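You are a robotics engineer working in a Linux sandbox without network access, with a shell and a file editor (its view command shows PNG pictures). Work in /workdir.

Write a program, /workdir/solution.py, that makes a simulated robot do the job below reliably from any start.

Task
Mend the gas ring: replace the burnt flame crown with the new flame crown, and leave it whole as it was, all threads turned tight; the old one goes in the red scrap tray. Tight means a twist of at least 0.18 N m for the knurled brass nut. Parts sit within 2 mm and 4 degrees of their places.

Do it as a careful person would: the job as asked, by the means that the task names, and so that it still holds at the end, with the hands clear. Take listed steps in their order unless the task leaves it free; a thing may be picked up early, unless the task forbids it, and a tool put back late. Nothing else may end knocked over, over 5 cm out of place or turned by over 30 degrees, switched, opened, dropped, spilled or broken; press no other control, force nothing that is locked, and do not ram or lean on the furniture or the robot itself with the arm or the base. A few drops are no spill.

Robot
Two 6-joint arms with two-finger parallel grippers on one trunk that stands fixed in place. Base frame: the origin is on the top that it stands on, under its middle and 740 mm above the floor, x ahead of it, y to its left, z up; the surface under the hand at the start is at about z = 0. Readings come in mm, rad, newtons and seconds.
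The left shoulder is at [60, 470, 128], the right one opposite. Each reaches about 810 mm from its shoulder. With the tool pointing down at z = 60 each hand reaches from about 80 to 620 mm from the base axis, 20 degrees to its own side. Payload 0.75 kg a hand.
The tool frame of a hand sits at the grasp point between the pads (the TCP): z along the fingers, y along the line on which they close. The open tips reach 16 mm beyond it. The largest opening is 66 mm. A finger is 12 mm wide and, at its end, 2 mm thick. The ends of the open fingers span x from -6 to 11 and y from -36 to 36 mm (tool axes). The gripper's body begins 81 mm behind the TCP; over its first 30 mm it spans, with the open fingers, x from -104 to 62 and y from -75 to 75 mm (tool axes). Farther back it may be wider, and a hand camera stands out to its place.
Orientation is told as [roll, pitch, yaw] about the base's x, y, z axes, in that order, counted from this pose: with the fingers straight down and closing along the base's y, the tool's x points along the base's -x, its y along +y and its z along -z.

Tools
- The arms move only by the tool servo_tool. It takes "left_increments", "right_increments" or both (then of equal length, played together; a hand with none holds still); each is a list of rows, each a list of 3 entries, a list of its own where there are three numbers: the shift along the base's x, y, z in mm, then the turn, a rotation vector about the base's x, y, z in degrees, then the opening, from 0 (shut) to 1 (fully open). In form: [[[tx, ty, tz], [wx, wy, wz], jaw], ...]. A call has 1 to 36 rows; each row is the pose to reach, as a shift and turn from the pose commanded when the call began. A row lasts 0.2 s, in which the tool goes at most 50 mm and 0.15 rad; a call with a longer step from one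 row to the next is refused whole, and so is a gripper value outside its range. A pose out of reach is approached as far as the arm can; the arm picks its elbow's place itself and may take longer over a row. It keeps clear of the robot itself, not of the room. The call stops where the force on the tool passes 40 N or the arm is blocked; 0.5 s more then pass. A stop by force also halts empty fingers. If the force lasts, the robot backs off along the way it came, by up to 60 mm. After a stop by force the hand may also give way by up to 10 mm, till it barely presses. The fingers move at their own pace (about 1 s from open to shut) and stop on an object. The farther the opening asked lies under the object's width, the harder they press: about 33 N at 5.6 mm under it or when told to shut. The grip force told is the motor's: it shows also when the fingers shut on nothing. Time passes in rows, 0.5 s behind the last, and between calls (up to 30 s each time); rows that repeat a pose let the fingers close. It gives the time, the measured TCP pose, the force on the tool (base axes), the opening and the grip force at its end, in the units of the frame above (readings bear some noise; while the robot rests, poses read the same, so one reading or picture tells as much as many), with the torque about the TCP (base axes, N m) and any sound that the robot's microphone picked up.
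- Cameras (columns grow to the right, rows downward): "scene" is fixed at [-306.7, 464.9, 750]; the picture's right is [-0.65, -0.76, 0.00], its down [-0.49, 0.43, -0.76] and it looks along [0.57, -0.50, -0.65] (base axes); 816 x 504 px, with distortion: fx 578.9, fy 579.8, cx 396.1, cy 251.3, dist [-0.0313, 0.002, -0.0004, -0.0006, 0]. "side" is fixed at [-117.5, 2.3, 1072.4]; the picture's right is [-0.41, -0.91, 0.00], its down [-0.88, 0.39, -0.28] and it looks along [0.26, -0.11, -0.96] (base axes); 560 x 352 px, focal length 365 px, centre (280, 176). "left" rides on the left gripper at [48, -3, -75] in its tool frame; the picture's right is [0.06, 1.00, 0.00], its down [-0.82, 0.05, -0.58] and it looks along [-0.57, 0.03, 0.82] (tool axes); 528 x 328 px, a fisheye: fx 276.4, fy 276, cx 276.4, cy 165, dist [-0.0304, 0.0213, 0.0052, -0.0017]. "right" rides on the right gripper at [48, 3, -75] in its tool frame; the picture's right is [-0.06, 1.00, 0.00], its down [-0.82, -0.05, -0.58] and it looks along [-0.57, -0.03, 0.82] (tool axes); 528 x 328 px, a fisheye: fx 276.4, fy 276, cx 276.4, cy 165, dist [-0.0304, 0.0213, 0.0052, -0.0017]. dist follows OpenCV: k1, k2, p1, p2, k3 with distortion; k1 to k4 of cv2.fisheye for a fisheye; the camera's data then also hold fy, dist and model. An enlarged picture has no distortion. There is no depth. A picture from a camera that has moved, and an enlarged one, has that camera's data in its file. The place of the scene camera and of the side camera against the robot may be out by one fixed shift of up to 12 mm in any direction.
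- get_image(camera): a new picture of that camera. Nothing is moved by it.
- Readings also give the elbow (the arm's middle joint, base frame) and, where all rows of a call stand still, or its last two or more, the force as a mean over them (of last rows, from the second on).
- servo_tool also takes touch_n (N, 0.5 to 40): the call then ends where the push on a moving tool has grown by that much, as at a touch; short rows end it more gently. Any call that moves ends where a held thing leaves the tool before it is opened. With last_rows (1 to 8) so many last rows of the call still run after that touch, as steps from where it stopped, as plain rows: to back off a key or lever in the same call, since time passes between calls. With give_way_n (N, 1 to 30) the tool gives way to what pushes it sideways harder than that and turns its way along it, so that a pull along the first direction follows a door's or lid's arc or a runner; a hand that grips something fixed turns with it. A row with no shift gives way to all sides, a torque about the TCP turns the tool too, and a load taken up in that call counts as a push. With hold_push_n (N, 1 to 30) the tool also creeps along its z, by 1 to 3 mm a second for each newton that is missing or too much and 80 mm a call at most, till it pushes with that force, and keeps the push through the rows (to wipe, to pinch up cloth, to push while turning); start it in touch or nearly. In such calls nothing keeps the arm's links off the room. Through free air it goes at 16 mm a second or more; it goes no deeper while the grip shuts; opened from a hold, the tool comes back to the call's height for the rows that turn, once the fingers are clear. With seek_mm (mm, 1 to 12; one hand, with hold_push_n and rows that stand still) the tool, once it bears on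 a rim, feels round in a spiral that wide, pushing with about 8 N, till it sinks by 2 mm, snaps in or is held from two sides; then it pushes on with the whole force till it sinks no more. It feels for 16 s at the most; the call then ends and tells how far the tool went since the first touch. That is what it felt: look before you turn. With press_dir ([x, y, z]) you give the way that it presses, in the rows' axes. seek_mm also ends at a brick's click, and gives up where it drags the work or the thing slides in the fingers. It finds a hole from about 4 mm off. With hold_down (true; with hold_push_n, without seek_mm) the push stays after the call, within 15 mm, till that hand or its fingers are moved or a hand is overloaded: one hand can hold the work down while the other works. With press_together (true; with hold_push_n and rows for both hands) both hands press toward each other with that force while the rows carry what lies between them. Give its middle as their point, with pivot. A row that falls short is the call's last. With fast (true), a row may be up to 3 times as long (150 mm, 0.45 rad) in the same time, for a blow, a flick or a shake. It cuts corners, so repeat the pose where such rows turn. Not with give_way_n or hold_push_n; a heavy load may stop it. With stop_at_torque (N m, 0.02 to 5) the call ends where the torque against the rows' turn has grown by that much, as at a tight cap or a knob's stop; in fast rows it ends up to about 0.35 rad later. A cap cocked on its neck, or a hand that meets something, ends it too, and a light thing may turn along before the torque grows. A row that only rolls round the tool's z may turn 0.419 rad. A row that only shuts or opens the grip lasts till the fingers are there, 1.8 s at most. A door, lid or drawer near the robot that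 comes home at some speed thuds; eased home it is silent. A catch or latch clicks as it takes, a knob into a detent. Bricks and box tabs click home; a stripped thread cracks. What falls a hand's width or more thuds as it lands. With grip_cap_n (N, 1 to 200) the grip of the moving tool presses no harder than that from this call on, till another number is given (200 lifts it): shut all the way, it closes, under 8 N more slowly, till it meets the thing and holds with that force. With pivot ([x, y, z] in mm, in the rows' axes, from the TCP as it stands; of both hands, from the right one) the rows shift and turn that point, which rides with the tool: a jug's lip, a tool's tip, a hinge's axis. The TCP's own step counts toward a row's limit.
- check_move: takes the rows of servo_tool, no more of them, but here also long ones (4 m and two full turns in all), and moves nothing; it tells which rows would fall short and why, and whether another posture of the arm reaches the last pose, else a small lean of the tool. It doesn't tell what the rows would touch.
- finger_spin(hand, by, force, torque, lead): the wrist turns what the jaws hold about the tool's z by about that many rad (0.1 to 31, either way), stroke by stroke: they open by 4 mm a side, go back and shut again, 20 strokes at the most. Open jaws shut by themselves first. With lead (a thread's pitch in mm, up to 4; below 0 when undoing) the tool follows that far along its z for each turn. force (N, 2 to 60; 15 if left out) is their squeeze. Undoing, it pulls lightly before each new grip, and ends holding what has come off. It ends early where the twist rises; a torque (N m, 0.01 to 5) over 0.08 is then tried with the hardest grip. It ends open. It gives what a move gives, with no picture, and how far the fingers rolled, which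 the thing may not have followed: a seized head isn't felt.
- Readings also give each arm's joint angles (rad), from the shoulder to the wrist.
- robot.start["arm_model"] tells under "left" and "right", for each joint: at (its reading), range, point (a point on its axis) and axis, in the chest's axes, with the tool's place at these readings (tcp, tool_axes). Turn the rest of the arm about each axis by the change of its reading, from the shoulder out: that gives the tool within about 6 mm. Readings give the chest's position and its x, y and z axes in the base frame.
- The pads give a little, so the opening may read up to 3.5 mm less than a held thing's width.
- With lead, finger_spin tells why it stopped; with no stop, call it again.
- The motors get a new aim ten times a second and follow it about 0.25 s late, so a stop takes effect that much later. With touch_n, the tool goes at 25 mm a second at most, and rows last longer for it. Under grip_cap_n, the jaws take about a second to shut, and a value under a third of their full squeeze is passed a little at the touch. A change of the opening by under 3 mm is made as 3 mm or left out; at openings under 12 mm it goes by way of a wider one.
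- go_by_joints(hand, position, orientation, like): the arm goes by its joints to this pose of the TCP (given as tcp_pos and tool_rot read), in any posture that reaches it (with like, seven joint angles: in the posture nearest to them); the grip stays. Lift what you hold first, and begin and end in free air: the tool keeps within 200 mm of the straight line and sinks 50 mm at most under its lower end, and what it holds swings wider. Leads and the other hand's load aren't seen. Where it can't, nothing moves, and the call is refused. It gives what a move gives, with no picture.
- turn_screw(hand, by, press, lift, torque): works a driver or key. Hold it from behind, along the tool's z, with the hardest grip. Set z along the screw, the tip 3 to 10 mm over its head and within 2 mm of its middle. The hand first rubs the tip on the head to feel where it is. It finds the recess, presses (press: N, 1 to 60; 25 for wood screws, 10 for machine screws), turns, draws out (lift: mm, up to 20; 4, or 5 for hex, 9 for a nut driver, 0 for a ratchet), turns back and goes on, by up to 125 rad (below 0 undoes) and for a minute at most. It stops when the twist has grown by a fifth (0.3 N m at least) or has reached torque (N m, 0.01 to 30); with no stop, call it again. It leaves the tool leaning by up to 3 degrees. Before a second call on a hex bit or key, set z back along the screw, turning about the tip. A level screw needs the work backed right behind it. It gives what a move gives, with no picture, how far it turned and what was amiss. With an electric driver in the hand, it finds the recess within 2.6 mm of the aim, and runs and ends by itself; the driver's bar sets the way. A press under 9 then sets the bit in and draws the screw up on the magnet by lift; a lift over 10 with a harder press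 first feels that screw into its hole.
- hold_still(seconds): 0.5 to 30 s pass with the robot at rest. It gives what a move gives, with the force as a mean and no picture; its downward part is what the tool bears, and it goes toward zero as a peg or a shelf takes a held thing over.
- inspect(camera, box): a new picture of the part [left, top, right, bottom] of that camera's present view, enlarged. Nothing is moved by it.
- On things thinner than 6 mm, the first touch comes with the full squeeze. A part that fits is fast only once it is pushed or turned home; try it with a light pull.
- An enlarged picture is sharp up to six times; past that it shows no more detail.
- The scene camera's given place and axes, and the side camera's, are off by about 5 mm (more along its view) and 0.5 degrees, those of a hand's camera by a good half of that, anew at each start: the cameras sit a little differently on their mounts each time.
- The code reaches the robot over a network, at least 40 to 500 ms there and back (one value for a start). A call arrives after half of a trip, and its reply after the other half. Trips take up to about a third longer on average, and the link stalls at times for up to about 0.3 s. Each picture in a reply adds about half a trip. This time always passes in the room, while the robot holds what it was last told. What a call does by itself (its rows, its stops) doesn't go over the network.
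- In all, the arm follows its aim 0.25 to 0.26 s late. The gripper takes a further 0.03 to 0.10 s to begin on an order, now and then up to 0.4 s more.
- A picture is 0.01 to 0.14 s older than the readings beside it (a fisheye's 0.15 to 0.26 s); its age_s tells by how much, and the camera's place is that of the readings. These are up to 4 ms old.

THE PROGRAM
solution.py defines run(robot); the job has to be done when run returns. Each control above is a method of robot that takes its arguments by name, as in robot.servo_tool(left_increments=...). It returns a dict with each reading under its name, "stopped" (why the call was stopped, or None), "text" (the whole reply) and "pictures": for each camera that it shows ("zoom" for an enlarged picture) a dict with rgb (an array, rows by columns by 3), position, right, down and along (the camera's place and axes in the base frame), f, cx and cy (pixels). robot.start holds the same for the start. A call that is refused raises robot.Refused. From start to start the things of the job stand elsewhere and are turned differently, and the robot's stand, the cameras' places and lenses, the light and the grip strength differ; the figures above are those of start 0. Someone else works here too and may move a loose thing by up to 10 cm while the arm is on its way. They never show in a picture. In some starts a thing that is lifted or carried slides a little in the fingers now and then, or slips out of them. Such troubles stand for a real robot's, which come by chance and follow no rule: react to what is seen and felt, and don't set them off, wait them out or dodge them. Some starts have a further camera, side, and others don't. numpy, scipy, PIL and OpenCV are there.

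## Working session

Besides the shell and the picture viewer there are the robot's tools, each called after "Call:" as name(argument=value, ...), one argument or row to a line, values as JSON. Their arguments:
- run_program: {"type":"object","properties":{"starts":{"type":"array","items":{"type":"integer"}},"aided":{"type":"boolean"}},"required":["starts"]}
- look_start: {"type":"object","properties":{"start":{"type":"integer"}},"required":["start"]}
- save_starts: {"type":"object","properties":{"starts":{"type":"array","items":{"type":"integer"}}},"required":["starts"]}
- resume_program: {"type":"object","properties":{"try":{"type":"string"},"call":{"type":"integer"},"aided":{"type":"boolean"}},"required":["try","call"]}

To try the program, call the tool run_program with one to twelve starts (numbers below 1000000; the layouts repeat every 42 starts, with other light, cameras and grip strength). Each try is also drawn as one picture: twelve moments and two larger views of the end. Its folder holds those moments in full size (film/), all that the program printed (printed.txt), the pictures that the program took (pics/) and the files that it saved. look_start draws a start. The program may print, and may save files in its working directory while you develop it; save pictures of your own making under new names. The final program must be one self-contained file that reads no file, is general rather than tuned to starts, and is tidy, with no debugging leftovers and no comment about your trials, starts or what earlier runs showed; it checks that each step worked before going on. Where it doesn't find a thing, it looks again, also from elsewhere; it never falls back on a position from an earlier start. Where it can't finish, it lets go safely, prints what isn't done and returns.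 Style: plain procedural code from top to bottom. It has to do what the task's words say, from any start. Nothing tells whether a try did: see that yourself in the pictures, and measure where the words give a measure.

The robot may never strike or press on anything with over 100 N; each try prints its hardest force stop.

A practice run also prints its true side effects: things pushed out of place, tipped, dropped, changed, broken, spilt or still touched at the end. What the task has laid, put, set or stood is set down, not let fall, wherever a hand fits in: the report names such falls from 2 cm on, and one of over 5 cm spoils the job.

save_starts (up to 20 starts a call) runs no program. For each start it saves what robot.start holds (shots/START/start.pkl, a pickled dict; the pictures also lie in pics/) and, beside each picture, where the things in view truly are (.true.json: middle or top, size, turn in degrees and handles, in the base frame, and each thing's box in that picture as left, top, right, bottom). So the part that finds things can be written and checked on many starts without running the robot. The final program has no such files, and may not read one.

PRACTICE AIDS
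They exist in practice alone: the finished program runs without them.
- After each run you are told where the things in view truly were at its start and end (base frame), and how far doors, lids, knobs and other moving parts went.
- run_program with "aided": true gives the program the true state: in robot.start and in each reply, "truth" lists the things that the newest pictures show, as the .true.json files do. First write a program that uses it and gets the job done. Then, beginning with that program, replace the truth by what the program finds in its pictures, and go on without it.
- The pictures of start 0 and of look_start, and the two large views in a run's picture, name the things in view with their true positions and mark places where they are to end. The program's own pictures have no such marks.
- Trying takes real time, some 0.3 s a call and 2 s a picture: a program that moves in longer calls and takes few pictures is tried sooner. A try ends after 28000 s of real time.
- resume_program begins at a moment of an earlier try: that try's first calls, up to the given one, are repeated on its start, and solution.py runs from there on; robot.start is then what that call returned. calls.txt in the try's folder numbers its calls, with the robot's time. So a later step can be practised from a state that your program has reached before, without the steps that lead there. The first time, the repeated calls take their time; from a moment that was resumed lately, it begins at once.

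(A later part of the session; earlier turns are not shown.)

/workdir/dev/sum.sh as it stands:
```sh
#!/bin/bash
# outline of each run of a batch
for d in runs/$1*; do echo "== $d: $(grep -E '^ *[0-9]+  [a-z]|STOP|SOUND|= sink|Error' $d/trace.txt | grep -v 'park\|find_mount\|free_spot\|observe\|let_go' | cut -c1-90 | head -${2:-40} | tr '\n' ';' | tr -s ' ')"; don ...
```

Call:
run_program(
  starts=[0,3,29,16],
  aided=true,
)

```text
start 0: the program ran to its end; ended at 331 s after 268 calls; force stops 0; side effects: gr burnt is still touched; picture: runs/017_start0/film.png
truly, at the start (base frame, mm): cast iron gas ring middle [268.0, -57.0, 41.0], turned -117.0 degrees; new flame crown middle [196.0, 329.0, 7.0], turned 173.0 degrees; enamel burner cap middle [287.0, -21.0, 65.0], turned -117.0 degrees; pan support middle [287.0, -21.0, 75.0], turned -117.0 degrees; knurled brass nut middle [287.0, -21.0, 76.0], turned -117.0 degrees; burnt flame crown middle [287.0, -21.0, 53.0], turned -117.0 degrees; scrap top [304.0, -487.0, 4.0], turned -72.0 degrees; leaflet middle [534.0, -191.0, 133.0], turned -88.0 degrees; red scrap tray middle [304.0, -487.0, 13.0], turned -72.0 degrees
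truly, at the end (base frame, mm): cast iron gas ring middle [268.0, -57.0, 41.0], turned -117.0 degrees; new flame crown middle [196.0, 329.0, 7.0], turned 173.0 degrees; enamel burner cap middle [219.0, -253.0, 5.0], turned -123.0 degrees; pan support middle [89.0, -137.0, 19.0], turned -93.0 degrees; knurled brass nut middle [330.0, -202.0, 7.0], turned -71.0 degrees; burnt flame crown middle [309.0, -485.0, 55.0], turned 176.0 degrees; scrap top [304.0, -487.0, 4.0], turned -72.0 degrees; red scrap tray middle [304.0, -487.0, 13.0], turned -72.0 degrees; short mould end middle [360.0, 482.0, 35.0], turned 0.0 degrees; short mould end middle [360.0, 538.0, 35.0], turned 0.0 degrees; draining block middle [360.0, 510.0, 10.0], turned -90.0 degrees; leaflet middle [534.0, -191.0, 133.0], turned -88.0 degrees
RuntimeError: the old crown is not seen in the hand
calls 268 cpu 10

start 3: the program ran to its end; ended at 378 s after 227 calls; force stops 0; side effects: gr burnt is still touched; picture: runs/017_start3/film.png
truly, at the start (base frame, mm): cast iron gas ring middle [284.0, 66.0, 41.0], turned -62.0 degrees; new flame crown middle [213.0, 369.0, 7.0], turned -106.0 degrees; enamel burner cap middle [265.0, 102.0, 65.0], turned -62.0 degrees; pan support middle [265.0, 102.0, 75.0], turned -62.0 degrees; knurled brass nut middle [265.0, 102.0, 76.0], turned -62.0 degrees; burnt flame crown middle [265.0, 102.0, 53.0], turned -62.0 degrees; scrap top [461.0, -372.0, 4.0], turned -63.0 degrees; leaflet middle [574.0, 25.0, 133.0], turned -87.0 degrees; red scrap tray middle [461.0, -372.0, 13.0], turned -63.0 degrees
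truly, at the end (base frame, mm): cast iron gas ring middle [284.0, 66.0, 41.0], turned -62.0 degrees; new flame crown middle [213.0, 369.0, 7.0], turned -106.0 degrees; enamel burner cap middle [151.0, 292.0, 5.0], turned -58.0 degrees; pan support middle [61.0, 183.0, 19.0], turned -87.0 degrees; knurled brass nut middle [251.0, 283.0, 7.0], turned 38.0 degrees; burnt flame crown middle [464.0, -376.0, 57.0], turned -116.0 degrees; scrap top [461.0, -372.0, 4.0], turned -63.0 degrees; red scrap tray middle [461.0, -372.0, 13.0], turned -63.0 degrees; short mould end middle [360.0, 582.0, 35.0], turned 0.0 degrees; draining block middle [360.0, 610.0, 10.0], turned -90.0 degrees; short mould end middle [360.0, 638.0, 35.0], turned 0.0 degrees; leaflet middle [574.0, 25.0, 133.0], turned -87.0 degrees
RuntimeError: the old crown is not seen in the hand
calls 227 cpu 9

start 29: the program ran to its end; ended at 342 s after 259 calls; force stops 0; side effects: gr burnt is still touched; picture: runs/017_start29/film.png
truly, at the start (base frame, mm): cast iron gas ring middle [322.0, -150.0, 41.0], turned -106.0 degrees; new flame crown middle [362.0, 368.0, 7.0], turned 100.0 degrees; enamel burner cap middle [333.0, -111.0, 65.0], turned -106.0 degrees; pan support middle [333.0, -111.0, 75.0], turned -106.0 degrees; knurled brass nut middle [333.0, -111.0, 76.0], turned -106.0 degrees; burnt flame crown middle [333.0, -111.0, 53.0], turned -106.0 degrees; scrap top [378.0, -397.0, 4.0], turned -67.0 degrees; leaflet middle [579.0, 7.0, 133.0], turned -92.0 degrees; red scrap tray middle [378.0, -397.0, 13.0], turned -67.0 degrees
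truly, at the end (base frame, mm): cast iron gas ring middle [319.0, -154.0, 41.0], turned -105.0 degrees; new flame crown middle [362.0, 368.0, 7.0], turned 100.0 degrees; enamel burner cap middle [198.0, -298.0, 5.0], turned -106.0 degrees; pan support middle [117.0, -168.0, 19.0], turned -102.0 degrees; knurled brass nut middle [174.0, -18.0, 7.0], turned 178.0 degrees; burnt flame crown middle [376.0, -397.0, 127.0], turned -138.0 degrees; scrap top [378.0, -397.0, 4.0], turned -67.0 degrees; red scrap tray middle [378.0, -397.0, 13.0], turned -67.0 degrees; short mould end middle [360.0, 582.0, 35.0], turned 0.0 degrees; draining block middle [360.0, 610.0, 10.0], turned -90.0 degrees; short mould end middle [360.0, 638.0, 35.0], turned 0.0 degrees
RuntimeError: the old crown is not seen in the hand
calls 259 cpu 10

start 16: the program ran to its end; ended at 414 s after 261 calls; force stops 0; side effects: none; picture: runs/017_start16/film.png
truly, at the start (base frame, mm): cast iron gas ring middle [282.0, -27.0, 41.0], turned -135.0 degrees; new flame crown middle [491.0, 395.0, 7.0], turned -104.0 degrees; enamel burner cap middle [310.0, 2.0, 65.0], turned -135.0 degrees; pan support middle [310.0, 2.0, 75.0], turned -135.0 degrees; knurled brass nut middle [310.0, 2.0, 76.0], turned -135.0 degrees; burnt flame crown middle [310.0, 2.0, 53.0], turned -135.0 degrees; scrap top [226.0, -339.0, 4.0], turned -59.0 degrees; leaflet middle [603.0, -74.0, 133.0], turned -91.0 degrees; red scrap tray middle [226.0, -339.0, 13.0], turned -59.0 degrees
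truly, at the end (base frame, mm): cast iron gas ring middle [281.0, -25.0, 41.0], turned -135.0 degrees; new flame crown middle [491.0, 395.0, 7.0], turned -104.0 degrees; enamel burner cap middle [135.0, 190.0, 5.0], turned -152.0 degrees; pan support middle [279.0, 220.0, 19.0], turned -46.0 degrees; knurled brass nut middle [146.0, 89.0, 7.0], turned -125.0 degrees; burnt flame crown middle [309.0, 4.0, 53.0], turned -132.0 degrees; scrap top [226.0, -339.0, 4.0], turned -59.0 degrees; leaflet middle [603.0, -74.0, 133.0], turned -91.0 degrees; short mould end middle [360.0, 582.0, 35.0], turned 0.0 degrees; red scrap tray middle [226.0, -339.0, 13.0], turned -59.0 degrees; draining block middle [360.0, 610.0, 10.0], turned -90.0 degrees; short mould end middle [360.0, 638.0, 35.0], turned 0.0 degrees
RuntimeError: it slipped out of the fingers
calls 261 cpu 9
```

```bash
cd /workdir; dev/sum.sh 017
```

```text
== runs/017_start0:  6 pick right support; 31 set_down right [ 100 -150 0]; 45 = sink -0.34; 52 unscrew right; 139 set_down right [ 330 -210 0]; 150 = sink 1.31; 157 pick right cap; 208 set_down right [ 220 -260 0]; 218 = sink 1.10; 225 pick right old crown 0; 262 settle [ 305.2 -487. 135. ] 5 calls 1 left [ 1.31 0.06 -2.41 -0.02 0.68 0.01] F; 264 set_down right [ 305.5 -482.9 4. ]; raise RuntimeError(trouble);RuntimeError: the old crown is not seen in the hand;
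== runs/017_start16:  5 pick left support; 39 set_down left [280 220 0]; 52 = sink 1.59; 59 unscrew left; 155 set_down left [150 90 0]; 166 = sink 0.99; 173 pick left cap; 219 set_down left [140 190 0]; 228 = sink 1.33; 237 pick right old crown 0; 261 STOPPED servo_tool stopped in row 4 (right hand): the held thing left the tool; th; raise RuntimeError(trouble);RuntimeError: it slipped out of the fingers;
== runs/017_start29:  5 pick right support; 37 set_down right [ 120 -170 0]; 49 = sink -1.08; 56 unscrew right; 159 set_down right [180 -20 0]; 170 = sink -0.82; 177 pick right cap; 213 set_down right [ 200 -300 0]; 222 = sink 1.69; 229 pick right old crown 0; 257 settle [ 378.6 -396.9 135. ] 5 calls 1 left [ 0.45 1.35 -5.49 -0.33 0.86 -0.15] F; raise RuntimeError(trouble);RuntimeError: the old crown is not seen in the hand;
== runs/017_start3:  5 pick left support; 30 set_down left [ 60 180 0]; 41 = sink 0.80; 48 unscrew left; 124 set_down left [250 280 0]; 134 = sink 0.48; 141 pick left cap; 172 set_down left [150 290 0]; 182 = sink -0.39; 191 pick right old crown 20; 221 settle [ 457.3 -372.8 135. ] 5 calls 2 left [ 0.6 1.04 0.63 0.17 0.08 -0.05] F; 223 set_down right [ 463.4 -375.8 4. ]; raise RuntimeError(trouble);RuntimeError: the old crown is not seen in the hand;
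```

```bash
cd /workdir; ls; ls dev; cat dev/p1.py dev/p2.py
```

```text
dev
pics
runs
shots
solution.py
start0
an1.py
base.py
build.sh
bundle.py
debug.py
ed.py
exp1.py
exp2.py
exp3.py
exp4.py
exp5.py
fit1.py
fit2.py
fit3.py
fit3.txt
fit4.py
fit5.py
fit6.py
g6.pkl
geo.py
gf.json
lint.py
m1.png
mkresume.py
mont.py
obs3.pkl
obs4.pkl
p1.py
p2.py
p3.py
p4.py
plot.py
prog.py
r.py
s.py
steps.py
sum.sh
t.py
table.py
vis.py
import cv2
import numpy as np
from scipy.spatial.transform import Rotation

# ---------------------------------------------------------------- poses

def pose(position=(0, 0, 0), turn=(0, 0, 0)):
    """A 4 x 4 pose from a position (mm) and a rotation vector (degrees)."""
    result = np.eye(4)
    result[:3, :3] = Rotation.from_rotvec(turn, degrees=True).as_matrix()
    result[:3, 3] = position
    return result


def inv(frame):
    return np.linalg.inv(frame)


def carry(frame, points):
    """Points given in a frame, told in that frame's parent."""
    return np.asarray(points, float) @ frame[:3, :3].T + frame[:3, 3]


def gap(start, end):
    """Shift (mm) and turn (degrees) from one pose to another, in the parent's axes."""
    turn = Rotation.from_matrix(end[:3, :3] @ start[:3, :3].T).as_rotvec(degrees=True)
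    return np.r_[end[:3, 3] - start[:3, 3], turn]


def moved(frame, step):
    """The pose that lies one gap() away from frame."""
    result = pose(turn=step[3:] if len(step) > 3 else (0, 0, 0)) @ frame
    result[:3, 3] = frame[:3, 3] + step[:3]
    return result


def unit(vectors):
    return vectors / (np.linalg.norm(vectors, axis=-1, keepdims=True) + 1e-12)

# ---------------------------------------------------------------- shapes

TABLE, BLUE, IRON, BRASS, ENAMEL, STEEL, RED, FINGER = range(8)
PAINT = np.array([[105, 120, 85], [70, 105, 130], [55, 48, 44], [165, 108, 30], [190, 162, 125],
                  [150, 135, 115], [160, 32, 22], [27, 32, 20]], np.float32)


def skin(rings, paint):
    """The surface through a closed run of closed rings of points: its quads and its sharp edges."""
    a = np.asarray(rings, float)
    b, d = np.roll(a, -1, 1), np.roll(a, -1, 0)
    c = np.roll(b, -1, 0)
    area = np.cross(c - a, d - b)
    normal = unit(area) * np.sign(np.sum(area * a))
    edges = np.concatenate([np.stack([a, b, normal, np.roll(normal, 1, 0)], 2),
                            np.stack([a, d, normal, np.roll(normal, 1, 1)], 2)]).reshape(-1, 4, 3)
    edges = edges[(np.linalg.norm(np.cross(edges[:, 2], edges[:, 3]), axis=1) > 0.02)
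                  & (np.linalg.norm(edges[:, 0] - edges[:, 1], axis=1) > 0.01)]
    real = np.linalg.norm(area, axis=2) > 1e-6
    return {'quads': np.stack([a, b, c, d], 2)[real], 'normals': normal[real],
            'paint': np.full(real.sum(), paint), 'edges': edges}


def lathe(profile, paint, sides=32, frame=np.eye(4)):
    """A turned part from its (radius, height) outline."""
    angle = np.arange(sides) * 2 * np.pi / sides
    return skin([carry(frame, np.c_[r * np.cos(angle), r * np.sin(angle), np.full(sides, z)])
                 for r, z in profile], paint)


def ribs(outline, width, paint, angles):
    """Upright plates with a (radius, height) outline, one at each angle round the axis."""
    outline = np.array(outline, float)
    middle = np.broadcast_to(outline.mean(0), outline.shape)
    rings = [np.c_[ring[:, 0], np.full(len(ring), side * width / 2), ring[:, 1]]
             for ring, side in ((middle, -1), (outline, -1), (outline, 1), (middle, 1))]
    return joined(*[skin(carry(pose(turn=(0, 0, angle)), rings), paint) for angle in angles])


def joined(*shapes):
    return {key: np.concatenate([shape[key] for shape in shapes]) for key in shapes[0]}


def placed(shape, frame):
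    spin = frame[:3, :3].T
    return {'quads': carry(frame, shape['quads']), 'normals': shape['normals'] @ spin, 'paint': shape['paint'],
            'edges': np.concatenate([carry(frame, shape['edges'][:, :2]), shape['edges'][:, 2:] @ spin], 1)}


def base_shape():
    """The casting, with its origin on the table under the stud and x along the gas pipe."""
    between = QUARTERS + 45
    return joined(
        lathe([(66.2, 42), (81.5, 42), (83.3, 60.7), (81.9, 62.1), (77.5, 62.1), (76, 60), (76, 56), (66.2, 56)], BLUE, 36),
        ribs([(26, 27.3), (76, 27.3), (76, 40.2), (26, 40.2)], 9.9, BLUE, between),
        ribs([(94.8, 0), (111.8, 0), (83.9, 49.7), (72.4, 49.7)], 17.4, BLUE, between),
        lathe([(0, 20), (29.7, 20), (31.9, 36), (31.9, 46), (19.5, 46), (19.5, 50.5), (18, 52), (0, 52)], IRON),
        lathe([(0, 50), (3, 50), (3, 80), (2.1, 81), (0, 81)], STEEL, 16),
        lathe([(0, 20), (11.4, 20), (9.4, 90), (0, 90)], IRON, 16, pose((0, 0, 26.6), (0, 90, 0))))


def support_shape():
    return joined(lathe([(66.2, 0), (75, 0), (75, 7.5), (74.5, 8), (66.7, 8), (66.2, 7.5)], IRON, 36),
                  ribs([(21.1, 28.4), (60.4, 22.2), (60.4, 38), (21.1, 38)], 5.7, IRON, QUARTERS),
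                  ribs([(64.2, 8), (73.6, 8), (73.6, 34), (69.6, 38), (60.4, 38), (60.4, 22.2)], 5.7, IRON, QUARTERS))


def crown_shape(paint):
    return joined(lathe([(21.6, 0), (28, 0), (28, 8.9), (21.6, 8.9)], paint),
                  ribs([(21.6, 8.9), (28, 8.9), (28, 14), (21.6, 14)], 4.3, paint, np.arange(24) * 15))


def tray_shape():
    angle = np.radians(QUARTERS[:, None] + [0, 30, 60, 90]).ravel()
    corners = np.repeat([(55, 40), (-55, 40), (-55, -40), (55, -40)], 4, 0)
    return skin([np.c_[scale * (corners + r * np.c_[np.cos(angle), np.sin(angle)]), np.full(16, z)]
                 for scale, r, z in ((0, 0, 0), (1, 10, 0), (1, 10, 25), (1, 7.7, 25), (1, 7.7, 4), (0, 0, 4))], RED)


def finger_shape(width):
    """Both fingers in the tool frame. Only the edges that reach the tips are kept for fitting."""
    sections = [(16, 2, 2, 1, 1), (16, -2.6, 7.5, -0.1, 1.5), (-25, -17.4, 15.5, 4.1, 20.1),
                (-25.1, -21, 21, 2, 42), (-60, -21, 21, 2, 42), (-60, 0, 0, 22, 22)]
    rings = np.array([[(x0, y0, z), (x1, y0, z), (x1, y1, z), (x0, y1, z)] for z, x0, x1, y0, y1 in sections])
    shape = joined(*[skin((rings + [0.4, width / 2, 0]) * [1, side, 1], FINGER) for side in (-1, 1)])
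    shape['edges'] = shape['edges'][shape['edges'][:, :2, 2].max(1) > 0]
    return shape


QUARTERS = np.arange(4) * 90
SHAPE = {'base': base_shape(), 'old crown': crown_shape(IRON), 'new crown': crown_shape(BRASS),
         'cap': lathe([(3.6, 0), (30, 0), (30, 7.2), (28.2, 9), (3.6, 9)], ENAMEL),
         'nut': lathe([(0, 0), (12.4, 0), (12.4, 13), (0, 13)], BRASS),
         'support': support_shape(), 'tray': tray_shape()}
SEAT = {'base': 0, 'old crown': 46, 'new crown': 46, 'cap': 60, 'nut': 69, 'support': 56}
WIDTH = {'old crown': 56, 'new crown': 56, 'cap': 60, 'nut': 25.5, 'support': 5.7}
```

```bash
cd /workdir; cat dev/p3.py
```

```text
# ---------------------------------------------------------------- fitting shapes to pictures

def as_view(picture):
    """A picture with its camera: pose, focal lengths, centre, and the lens as a table of ideal and bent radii."""
    frame = pose(picture['position'])
    frame[:3, :3] = Rotation.from_matrix(np.c_[picture['right'], picture['down'], picture['along']]).as_matrix()
    fisheye = picture.get('model') == 'fisheye'
    ideal = np.tan(np.linspace(1e-6, 1.5, 500))
    bent = np.arctan(ideal) if fisheye else ideal
    bent = bent * np.polyval(np.r_[1, picture.get('dist', [])[:4 if fisheye else 2]][::-1], bent ** 2)
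    return {'frame': frame, 'ideal': ideal, 'bent': bent,
            'f': np.array([picture['f'], picture.get('fy', picture['f'])]),
            'centre': np.array([picture['cx'], picture['cy']]) - 0.5,
            'rgb': cv2.GaussianBlur(picture['rgb'].astype(np.float32), (0, 0), 0.7)}


def project(view, points):
    local = carry(inv(view['frame']), points)
    flat = local[..., :2] / np.maximum(local[..., 2:], 1)
    radius = np.linalg.norm(flat, axis=-1, keepdims=True)
    return view['centre'] + view['f'] * flat * np.interp(radius, view['ideal'], view['bent'] / view['ideal'])


def rays(view, pixels):
    flat = (np.asarray(pixels, float) - view['centre']) / view['f']
    radius = np.linalg.norm(flat, axis=-1, keepdims=True)
    ahead = np.interp(radius, view['bent'], view['bent'] / view['ideal'])
    return unit(np.concatenate([flat, ahead], -1) @ view['frame'][:3, :3].T)


def tint(rgb):
    """Brightness and two colour ratios, as logarithms: their differences don't depend on the light."""
    r, g, b = np.moveaxis(np.log(rgb + 12), -1, 0)
    return np.stack([0.08 * (r + g + b), 1.3 * (r - g), g - b], -1)


def first_hits(view, scene, pixels):
    """Distance to, and paint of, what each pixel shows of the scene's (shape, pose) pairs."""
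    eye = view['frame'][:3, 3]
    quads = np.concatenate([carry(frame, shape['quads']) for shape, frame in scene]) - eye
    normals = np.concatenate([shape['normals'] @ frame[:3, :3].T for shape, frame in scene])
    paint = np.concatenate([shape['paint'] for shape, _ in scene])
    offset = np.sum(normals * quads.mean(1), 1)
    front = offset < -1e-6
    quads, normals, paint, offset = quads[front], normals[front], paint[front], offset[front]
    walls = np.cross(quads, np.roll(quads, -1, 1))
    walls *= np.sign(np.sum(walls.sum(1) * quads.mean(1), 1))[:, None, None]
    sight = rays(view, pixels)
    inside = np.ones((len(quads), len(sight)), bool)
    for k in range(4):
        inside &= walls[:, k].astype(np.float32) @ sight.T.astype(np.float32) >= -1e-4
    face, ray = np.nonzero(inside)
    depth = offset[face] / np.minimum(np.sum(normals[face] * sight[ray], 1), -1e-9)
    order = np.argsort(-depth)
    distance, seen = np.full(len(sight), np.inf), np.full(len(sight), TABLE)
    distance[ray[order]], seen[ray[order]] = depth[order], paint[face[order]]
    return distance, seen


def outline(view, shape, frame, others, spacing=6):
    """Visible edge points of a shape, with their normals in the picture and the paint on either side."""
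    edges = shape['edges']
    toward = carry(inv(frame), view['frame'][:3, 3]) - edges[:, 0]
    front = np.sum(edges[:, 2:] * toward[:, None], 2) > 0
    crease = front.all(1) & (np.sum(edges[:, 2] * edges[:, 3], 1) < 0.3)
    edges = edges[(front[:, 0] != front[:, 1]) | crease]
    along = np.diff(project(view, carry(frame, edges[:, :2])), axis=1)[:, 0]
    run = np.r_[0, np.cumsum(np.minimum(np.linalg.norm(along, axis=1), 600))]
    index, share = np.divmod(np.interp(np.arange(1, run[-1], spacing), run, np.arange(len(run))), 1)
    index = index.astype(int)
    points = edges[index, 0] + share[:, None] * (edges[index, 1] - edges[index, 0])
    normals = unit(along[index])[:, ::-1] * [1, -1]
    pixels = project(view, carry(frame, points))
    keep = np.all((pixels > 4) & (pixels < np.array(view['rgb'].shape[1::-1]) - 5), 1)
    points, normals, pixels = points[keep], normals[keep], pixels[keep]
    probes = np.concatenate([pixels + k * normals for k in (0, -2, 2)])
    distance, paint = (x.reshape(3, -1) for x in first_hits(view, [(shape, frame)] + others, probes))
    keep = distance[0] > np.linalg.norm(carry(frame, points) - view['frame'][:3, 3], axis=1) - 0.3
    if shape['paint'][0] != FINGER:
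        keep &= np.all(paint != FINGER, 0)
    return points[keep], normals[keep], paint[1:, keep]


def edge_candidates(view, pixels, normals, paint, reach):
    """Places along each normal where the picture has an edge, and how well each suits the expected paint."""
    steps = np.arange(-reach - 3, reach + 4)
    lines = pixels[:, None] + steps[:, None] * normals[:, None]
    sideways = normals[:, None, ::-1] * [1, -1]
    colour = np.mean([cv2.remap(view['rgb'], (lines + k * sideways).astype(np.float32), None, cv2.INTER_LINEAR,
                                borderMode=cv2.BORDER_REPLICATE) for k in (-1.5, 0, 1.5)], 0)
    slope = np.linalg.norm(colour[:, 3:-1] - colour[:, 1:-3], axis=2)
    before, here, after = slope[:, :-2], slope[:, 1:-1], slope[:, 2:]
    peak = (here > before) & (here >= after)
    places = steps[3:-3] + np.clip(0.5 * (after - before) / (2 * here - before - after + 1e-6), -0.5, 0.5)
    tints = tint(colour)
    change = tints[:, 5:-1] - tints[:, 1:-5]
    wanted = tint(PAINT[paint[1]]) - tint(PAINT[paint[0]])
    suits = np.einsum('nkc,nc->nk', change, wanted) / (np.sum(wanted ** 2, 1)[:, None] + 1e-9)
    suits = np.clip(suits / 0.4 - 0.15, 0, 1) * np.clip(np.einsum('nkc,nc->nk', unit(change), unit(wanted)) / 0.7, 0, 1)
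    suits[paint[0] == paint[1]] = 0.35
    return places, peak * suits * np.clip((here - 2.5) / 6, 0, 1)


def fit(views, shape, guess, others, slack, reaches=(16, 7, 4), start=None):
    """Fit a shape's edges to the views. slack: how far (mm, degrees) each of the six axes may be off the guess.

    Returns the pose, the share of the outline that was found, and the number of outline points."""
    frame = guess if start is None else start
    slack = np.array(slack, float)
    for reach in reaches:
        found = []
        for view in views:
            points, normals, paint = outline(view, shape, frame, others)
            if len(points):
                pixels = project(view, carry(frame, points))
                slopes = [np.sum((project(view, carry(moved(frame, 0.01 * axis), points)) - pixels) * normals, 1) / 0.01
                          for axis in np.eye(6)]
                found.append((np.transpose(slopes), *edge_candidates(view, pixels, normals, paint, reach), paint[0] != paint[1]))
        if not found:
            return guess, 0.0, 0
        slopes, places, merit, telling = (np.concatenate(column) for column in zip(*found))
        step = np.zeros(6)
        for width in np.geomspace(reach / 2, max(reach / 8, 0.8), 12):
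            weight = merit * np.exp(-0.5 * ((places - (slopes @ step)[:, None]) / width) ** 2)
            total = weight.sum(1) + 1e-9
            aim = (weight * places).sum(1) / total
            trust = total / (total + 0.3) / (1 + width) ** 2
            step = np.linalg.solve((slopes.T * trust) @ slopes + np.diag(slack ** -2),
                                   (slopes.T * trust) @ aim - gap(guess, frame) * slack ** -2)
        frame = moved(frame, step)
    return frame, float(np.sum(total[telling] > 0.25) / max(telling.sum(), 1)), int(telling.sum())


def on_plane(view, pixels, height):
    """Where the pixels' rays meet a level plane."""
    sight, eye = rays(view, pixels), view['frame'][:3, 3]
    return eye + sight * (height - eye[2]) / np.minimum(sight[..., 2:], -1e-3)


def sweep(view, shape, guess, others, radius, yaws=(0,), count=3):
    """The likeliest level shifts (up to radius) and turns of a shape, by sliding its outline over the picture."""
    corners = carry(guess, shape['quads']).reshape(-1, 3)
    height = np.percentile(corners[:, 2], 60)
    size = np.linalg.norm(corners[:, :2] - guess[:2, 3], axis=1).max()
    cell = max(size / 60, radius / 110, 0.7)
    span = int(radius / cell)
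    half = span + int(2 * size / cell)
    ticks = np.arange(-half, half + 1) * cell
    plane = np.dstack([*np.meshgrid(ticks + guess[0, 3], ticks + guess[1, 3]), np.full((len(ticks),) * 2, height)])
    level = cv2.remap(view['rgb'], project(view, plane).astype(np.float32), None, cv2.INTER_LINEAR,
                      borderMode=cv2.BORDER_REPLICATE)
    slopes = np.dstack(np.gradient(cv2.GaussianBlur(tint(level), (0, 0), 1.2), axis=(1, 0)))
    best = []
    for yaw in yaws:
        frame = guess @ pose(turn=(0, 0, yaw))
        points, normals, paint = outline(view, shape, frame, others, 3)
        pixels = project(view, carry(frame, points))
        places = on_plane(view, pixels, height)
        across = unit(on_plane(view, pixels + normals[:, ::-1] * [1, -1], height) - places)[:, 1::-1] * [1, -1]
        cells = np.rint((places[:, :2] - guess[:2, 3]) / cell).astype(int) + half - span
        wanted = tint(PAINT[paint[1]]) - tint(PAINT[paint[0]])
        usable = np.flatnonzero((paint[0] != paint[1]) & np.all((cells >= 0) & (cells <= 2 * (half - span)), 1))
        score = np.zeros((2 * span + 1,) * 2, np.float32)
        usable = usable[::len(usable) // 200 + 1]
        for k in usable:
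            kernel = np.outer(across[k], wanted[k]).ravel() * 6 / (wanted[k] @ wanted[k])
            window = slopes[cells[k, 1]:cells[k, 1] + len(score), cells[k, 0]:cells[k, 0] + len(score)]
            score += np.clip(cv2.transform(window, kernel[None]), -0.3, 1) / len(usable)
        rows, columns = np.nonzero((score >= cv2.dilate(score, np.ones((7, 7)))) & (score > 0.6 * score.max()))
        best += [(score[r, c], (c - span) * cell, (r - span) * cell, yaw) for r, c in zip(rows, columns)]
    return [moved(guess @ pose(turn=(0, 0, yaw)), (x, y, 0)) for _, x, y, yaw in sorted(best)[:-count - 1:-1]]
```

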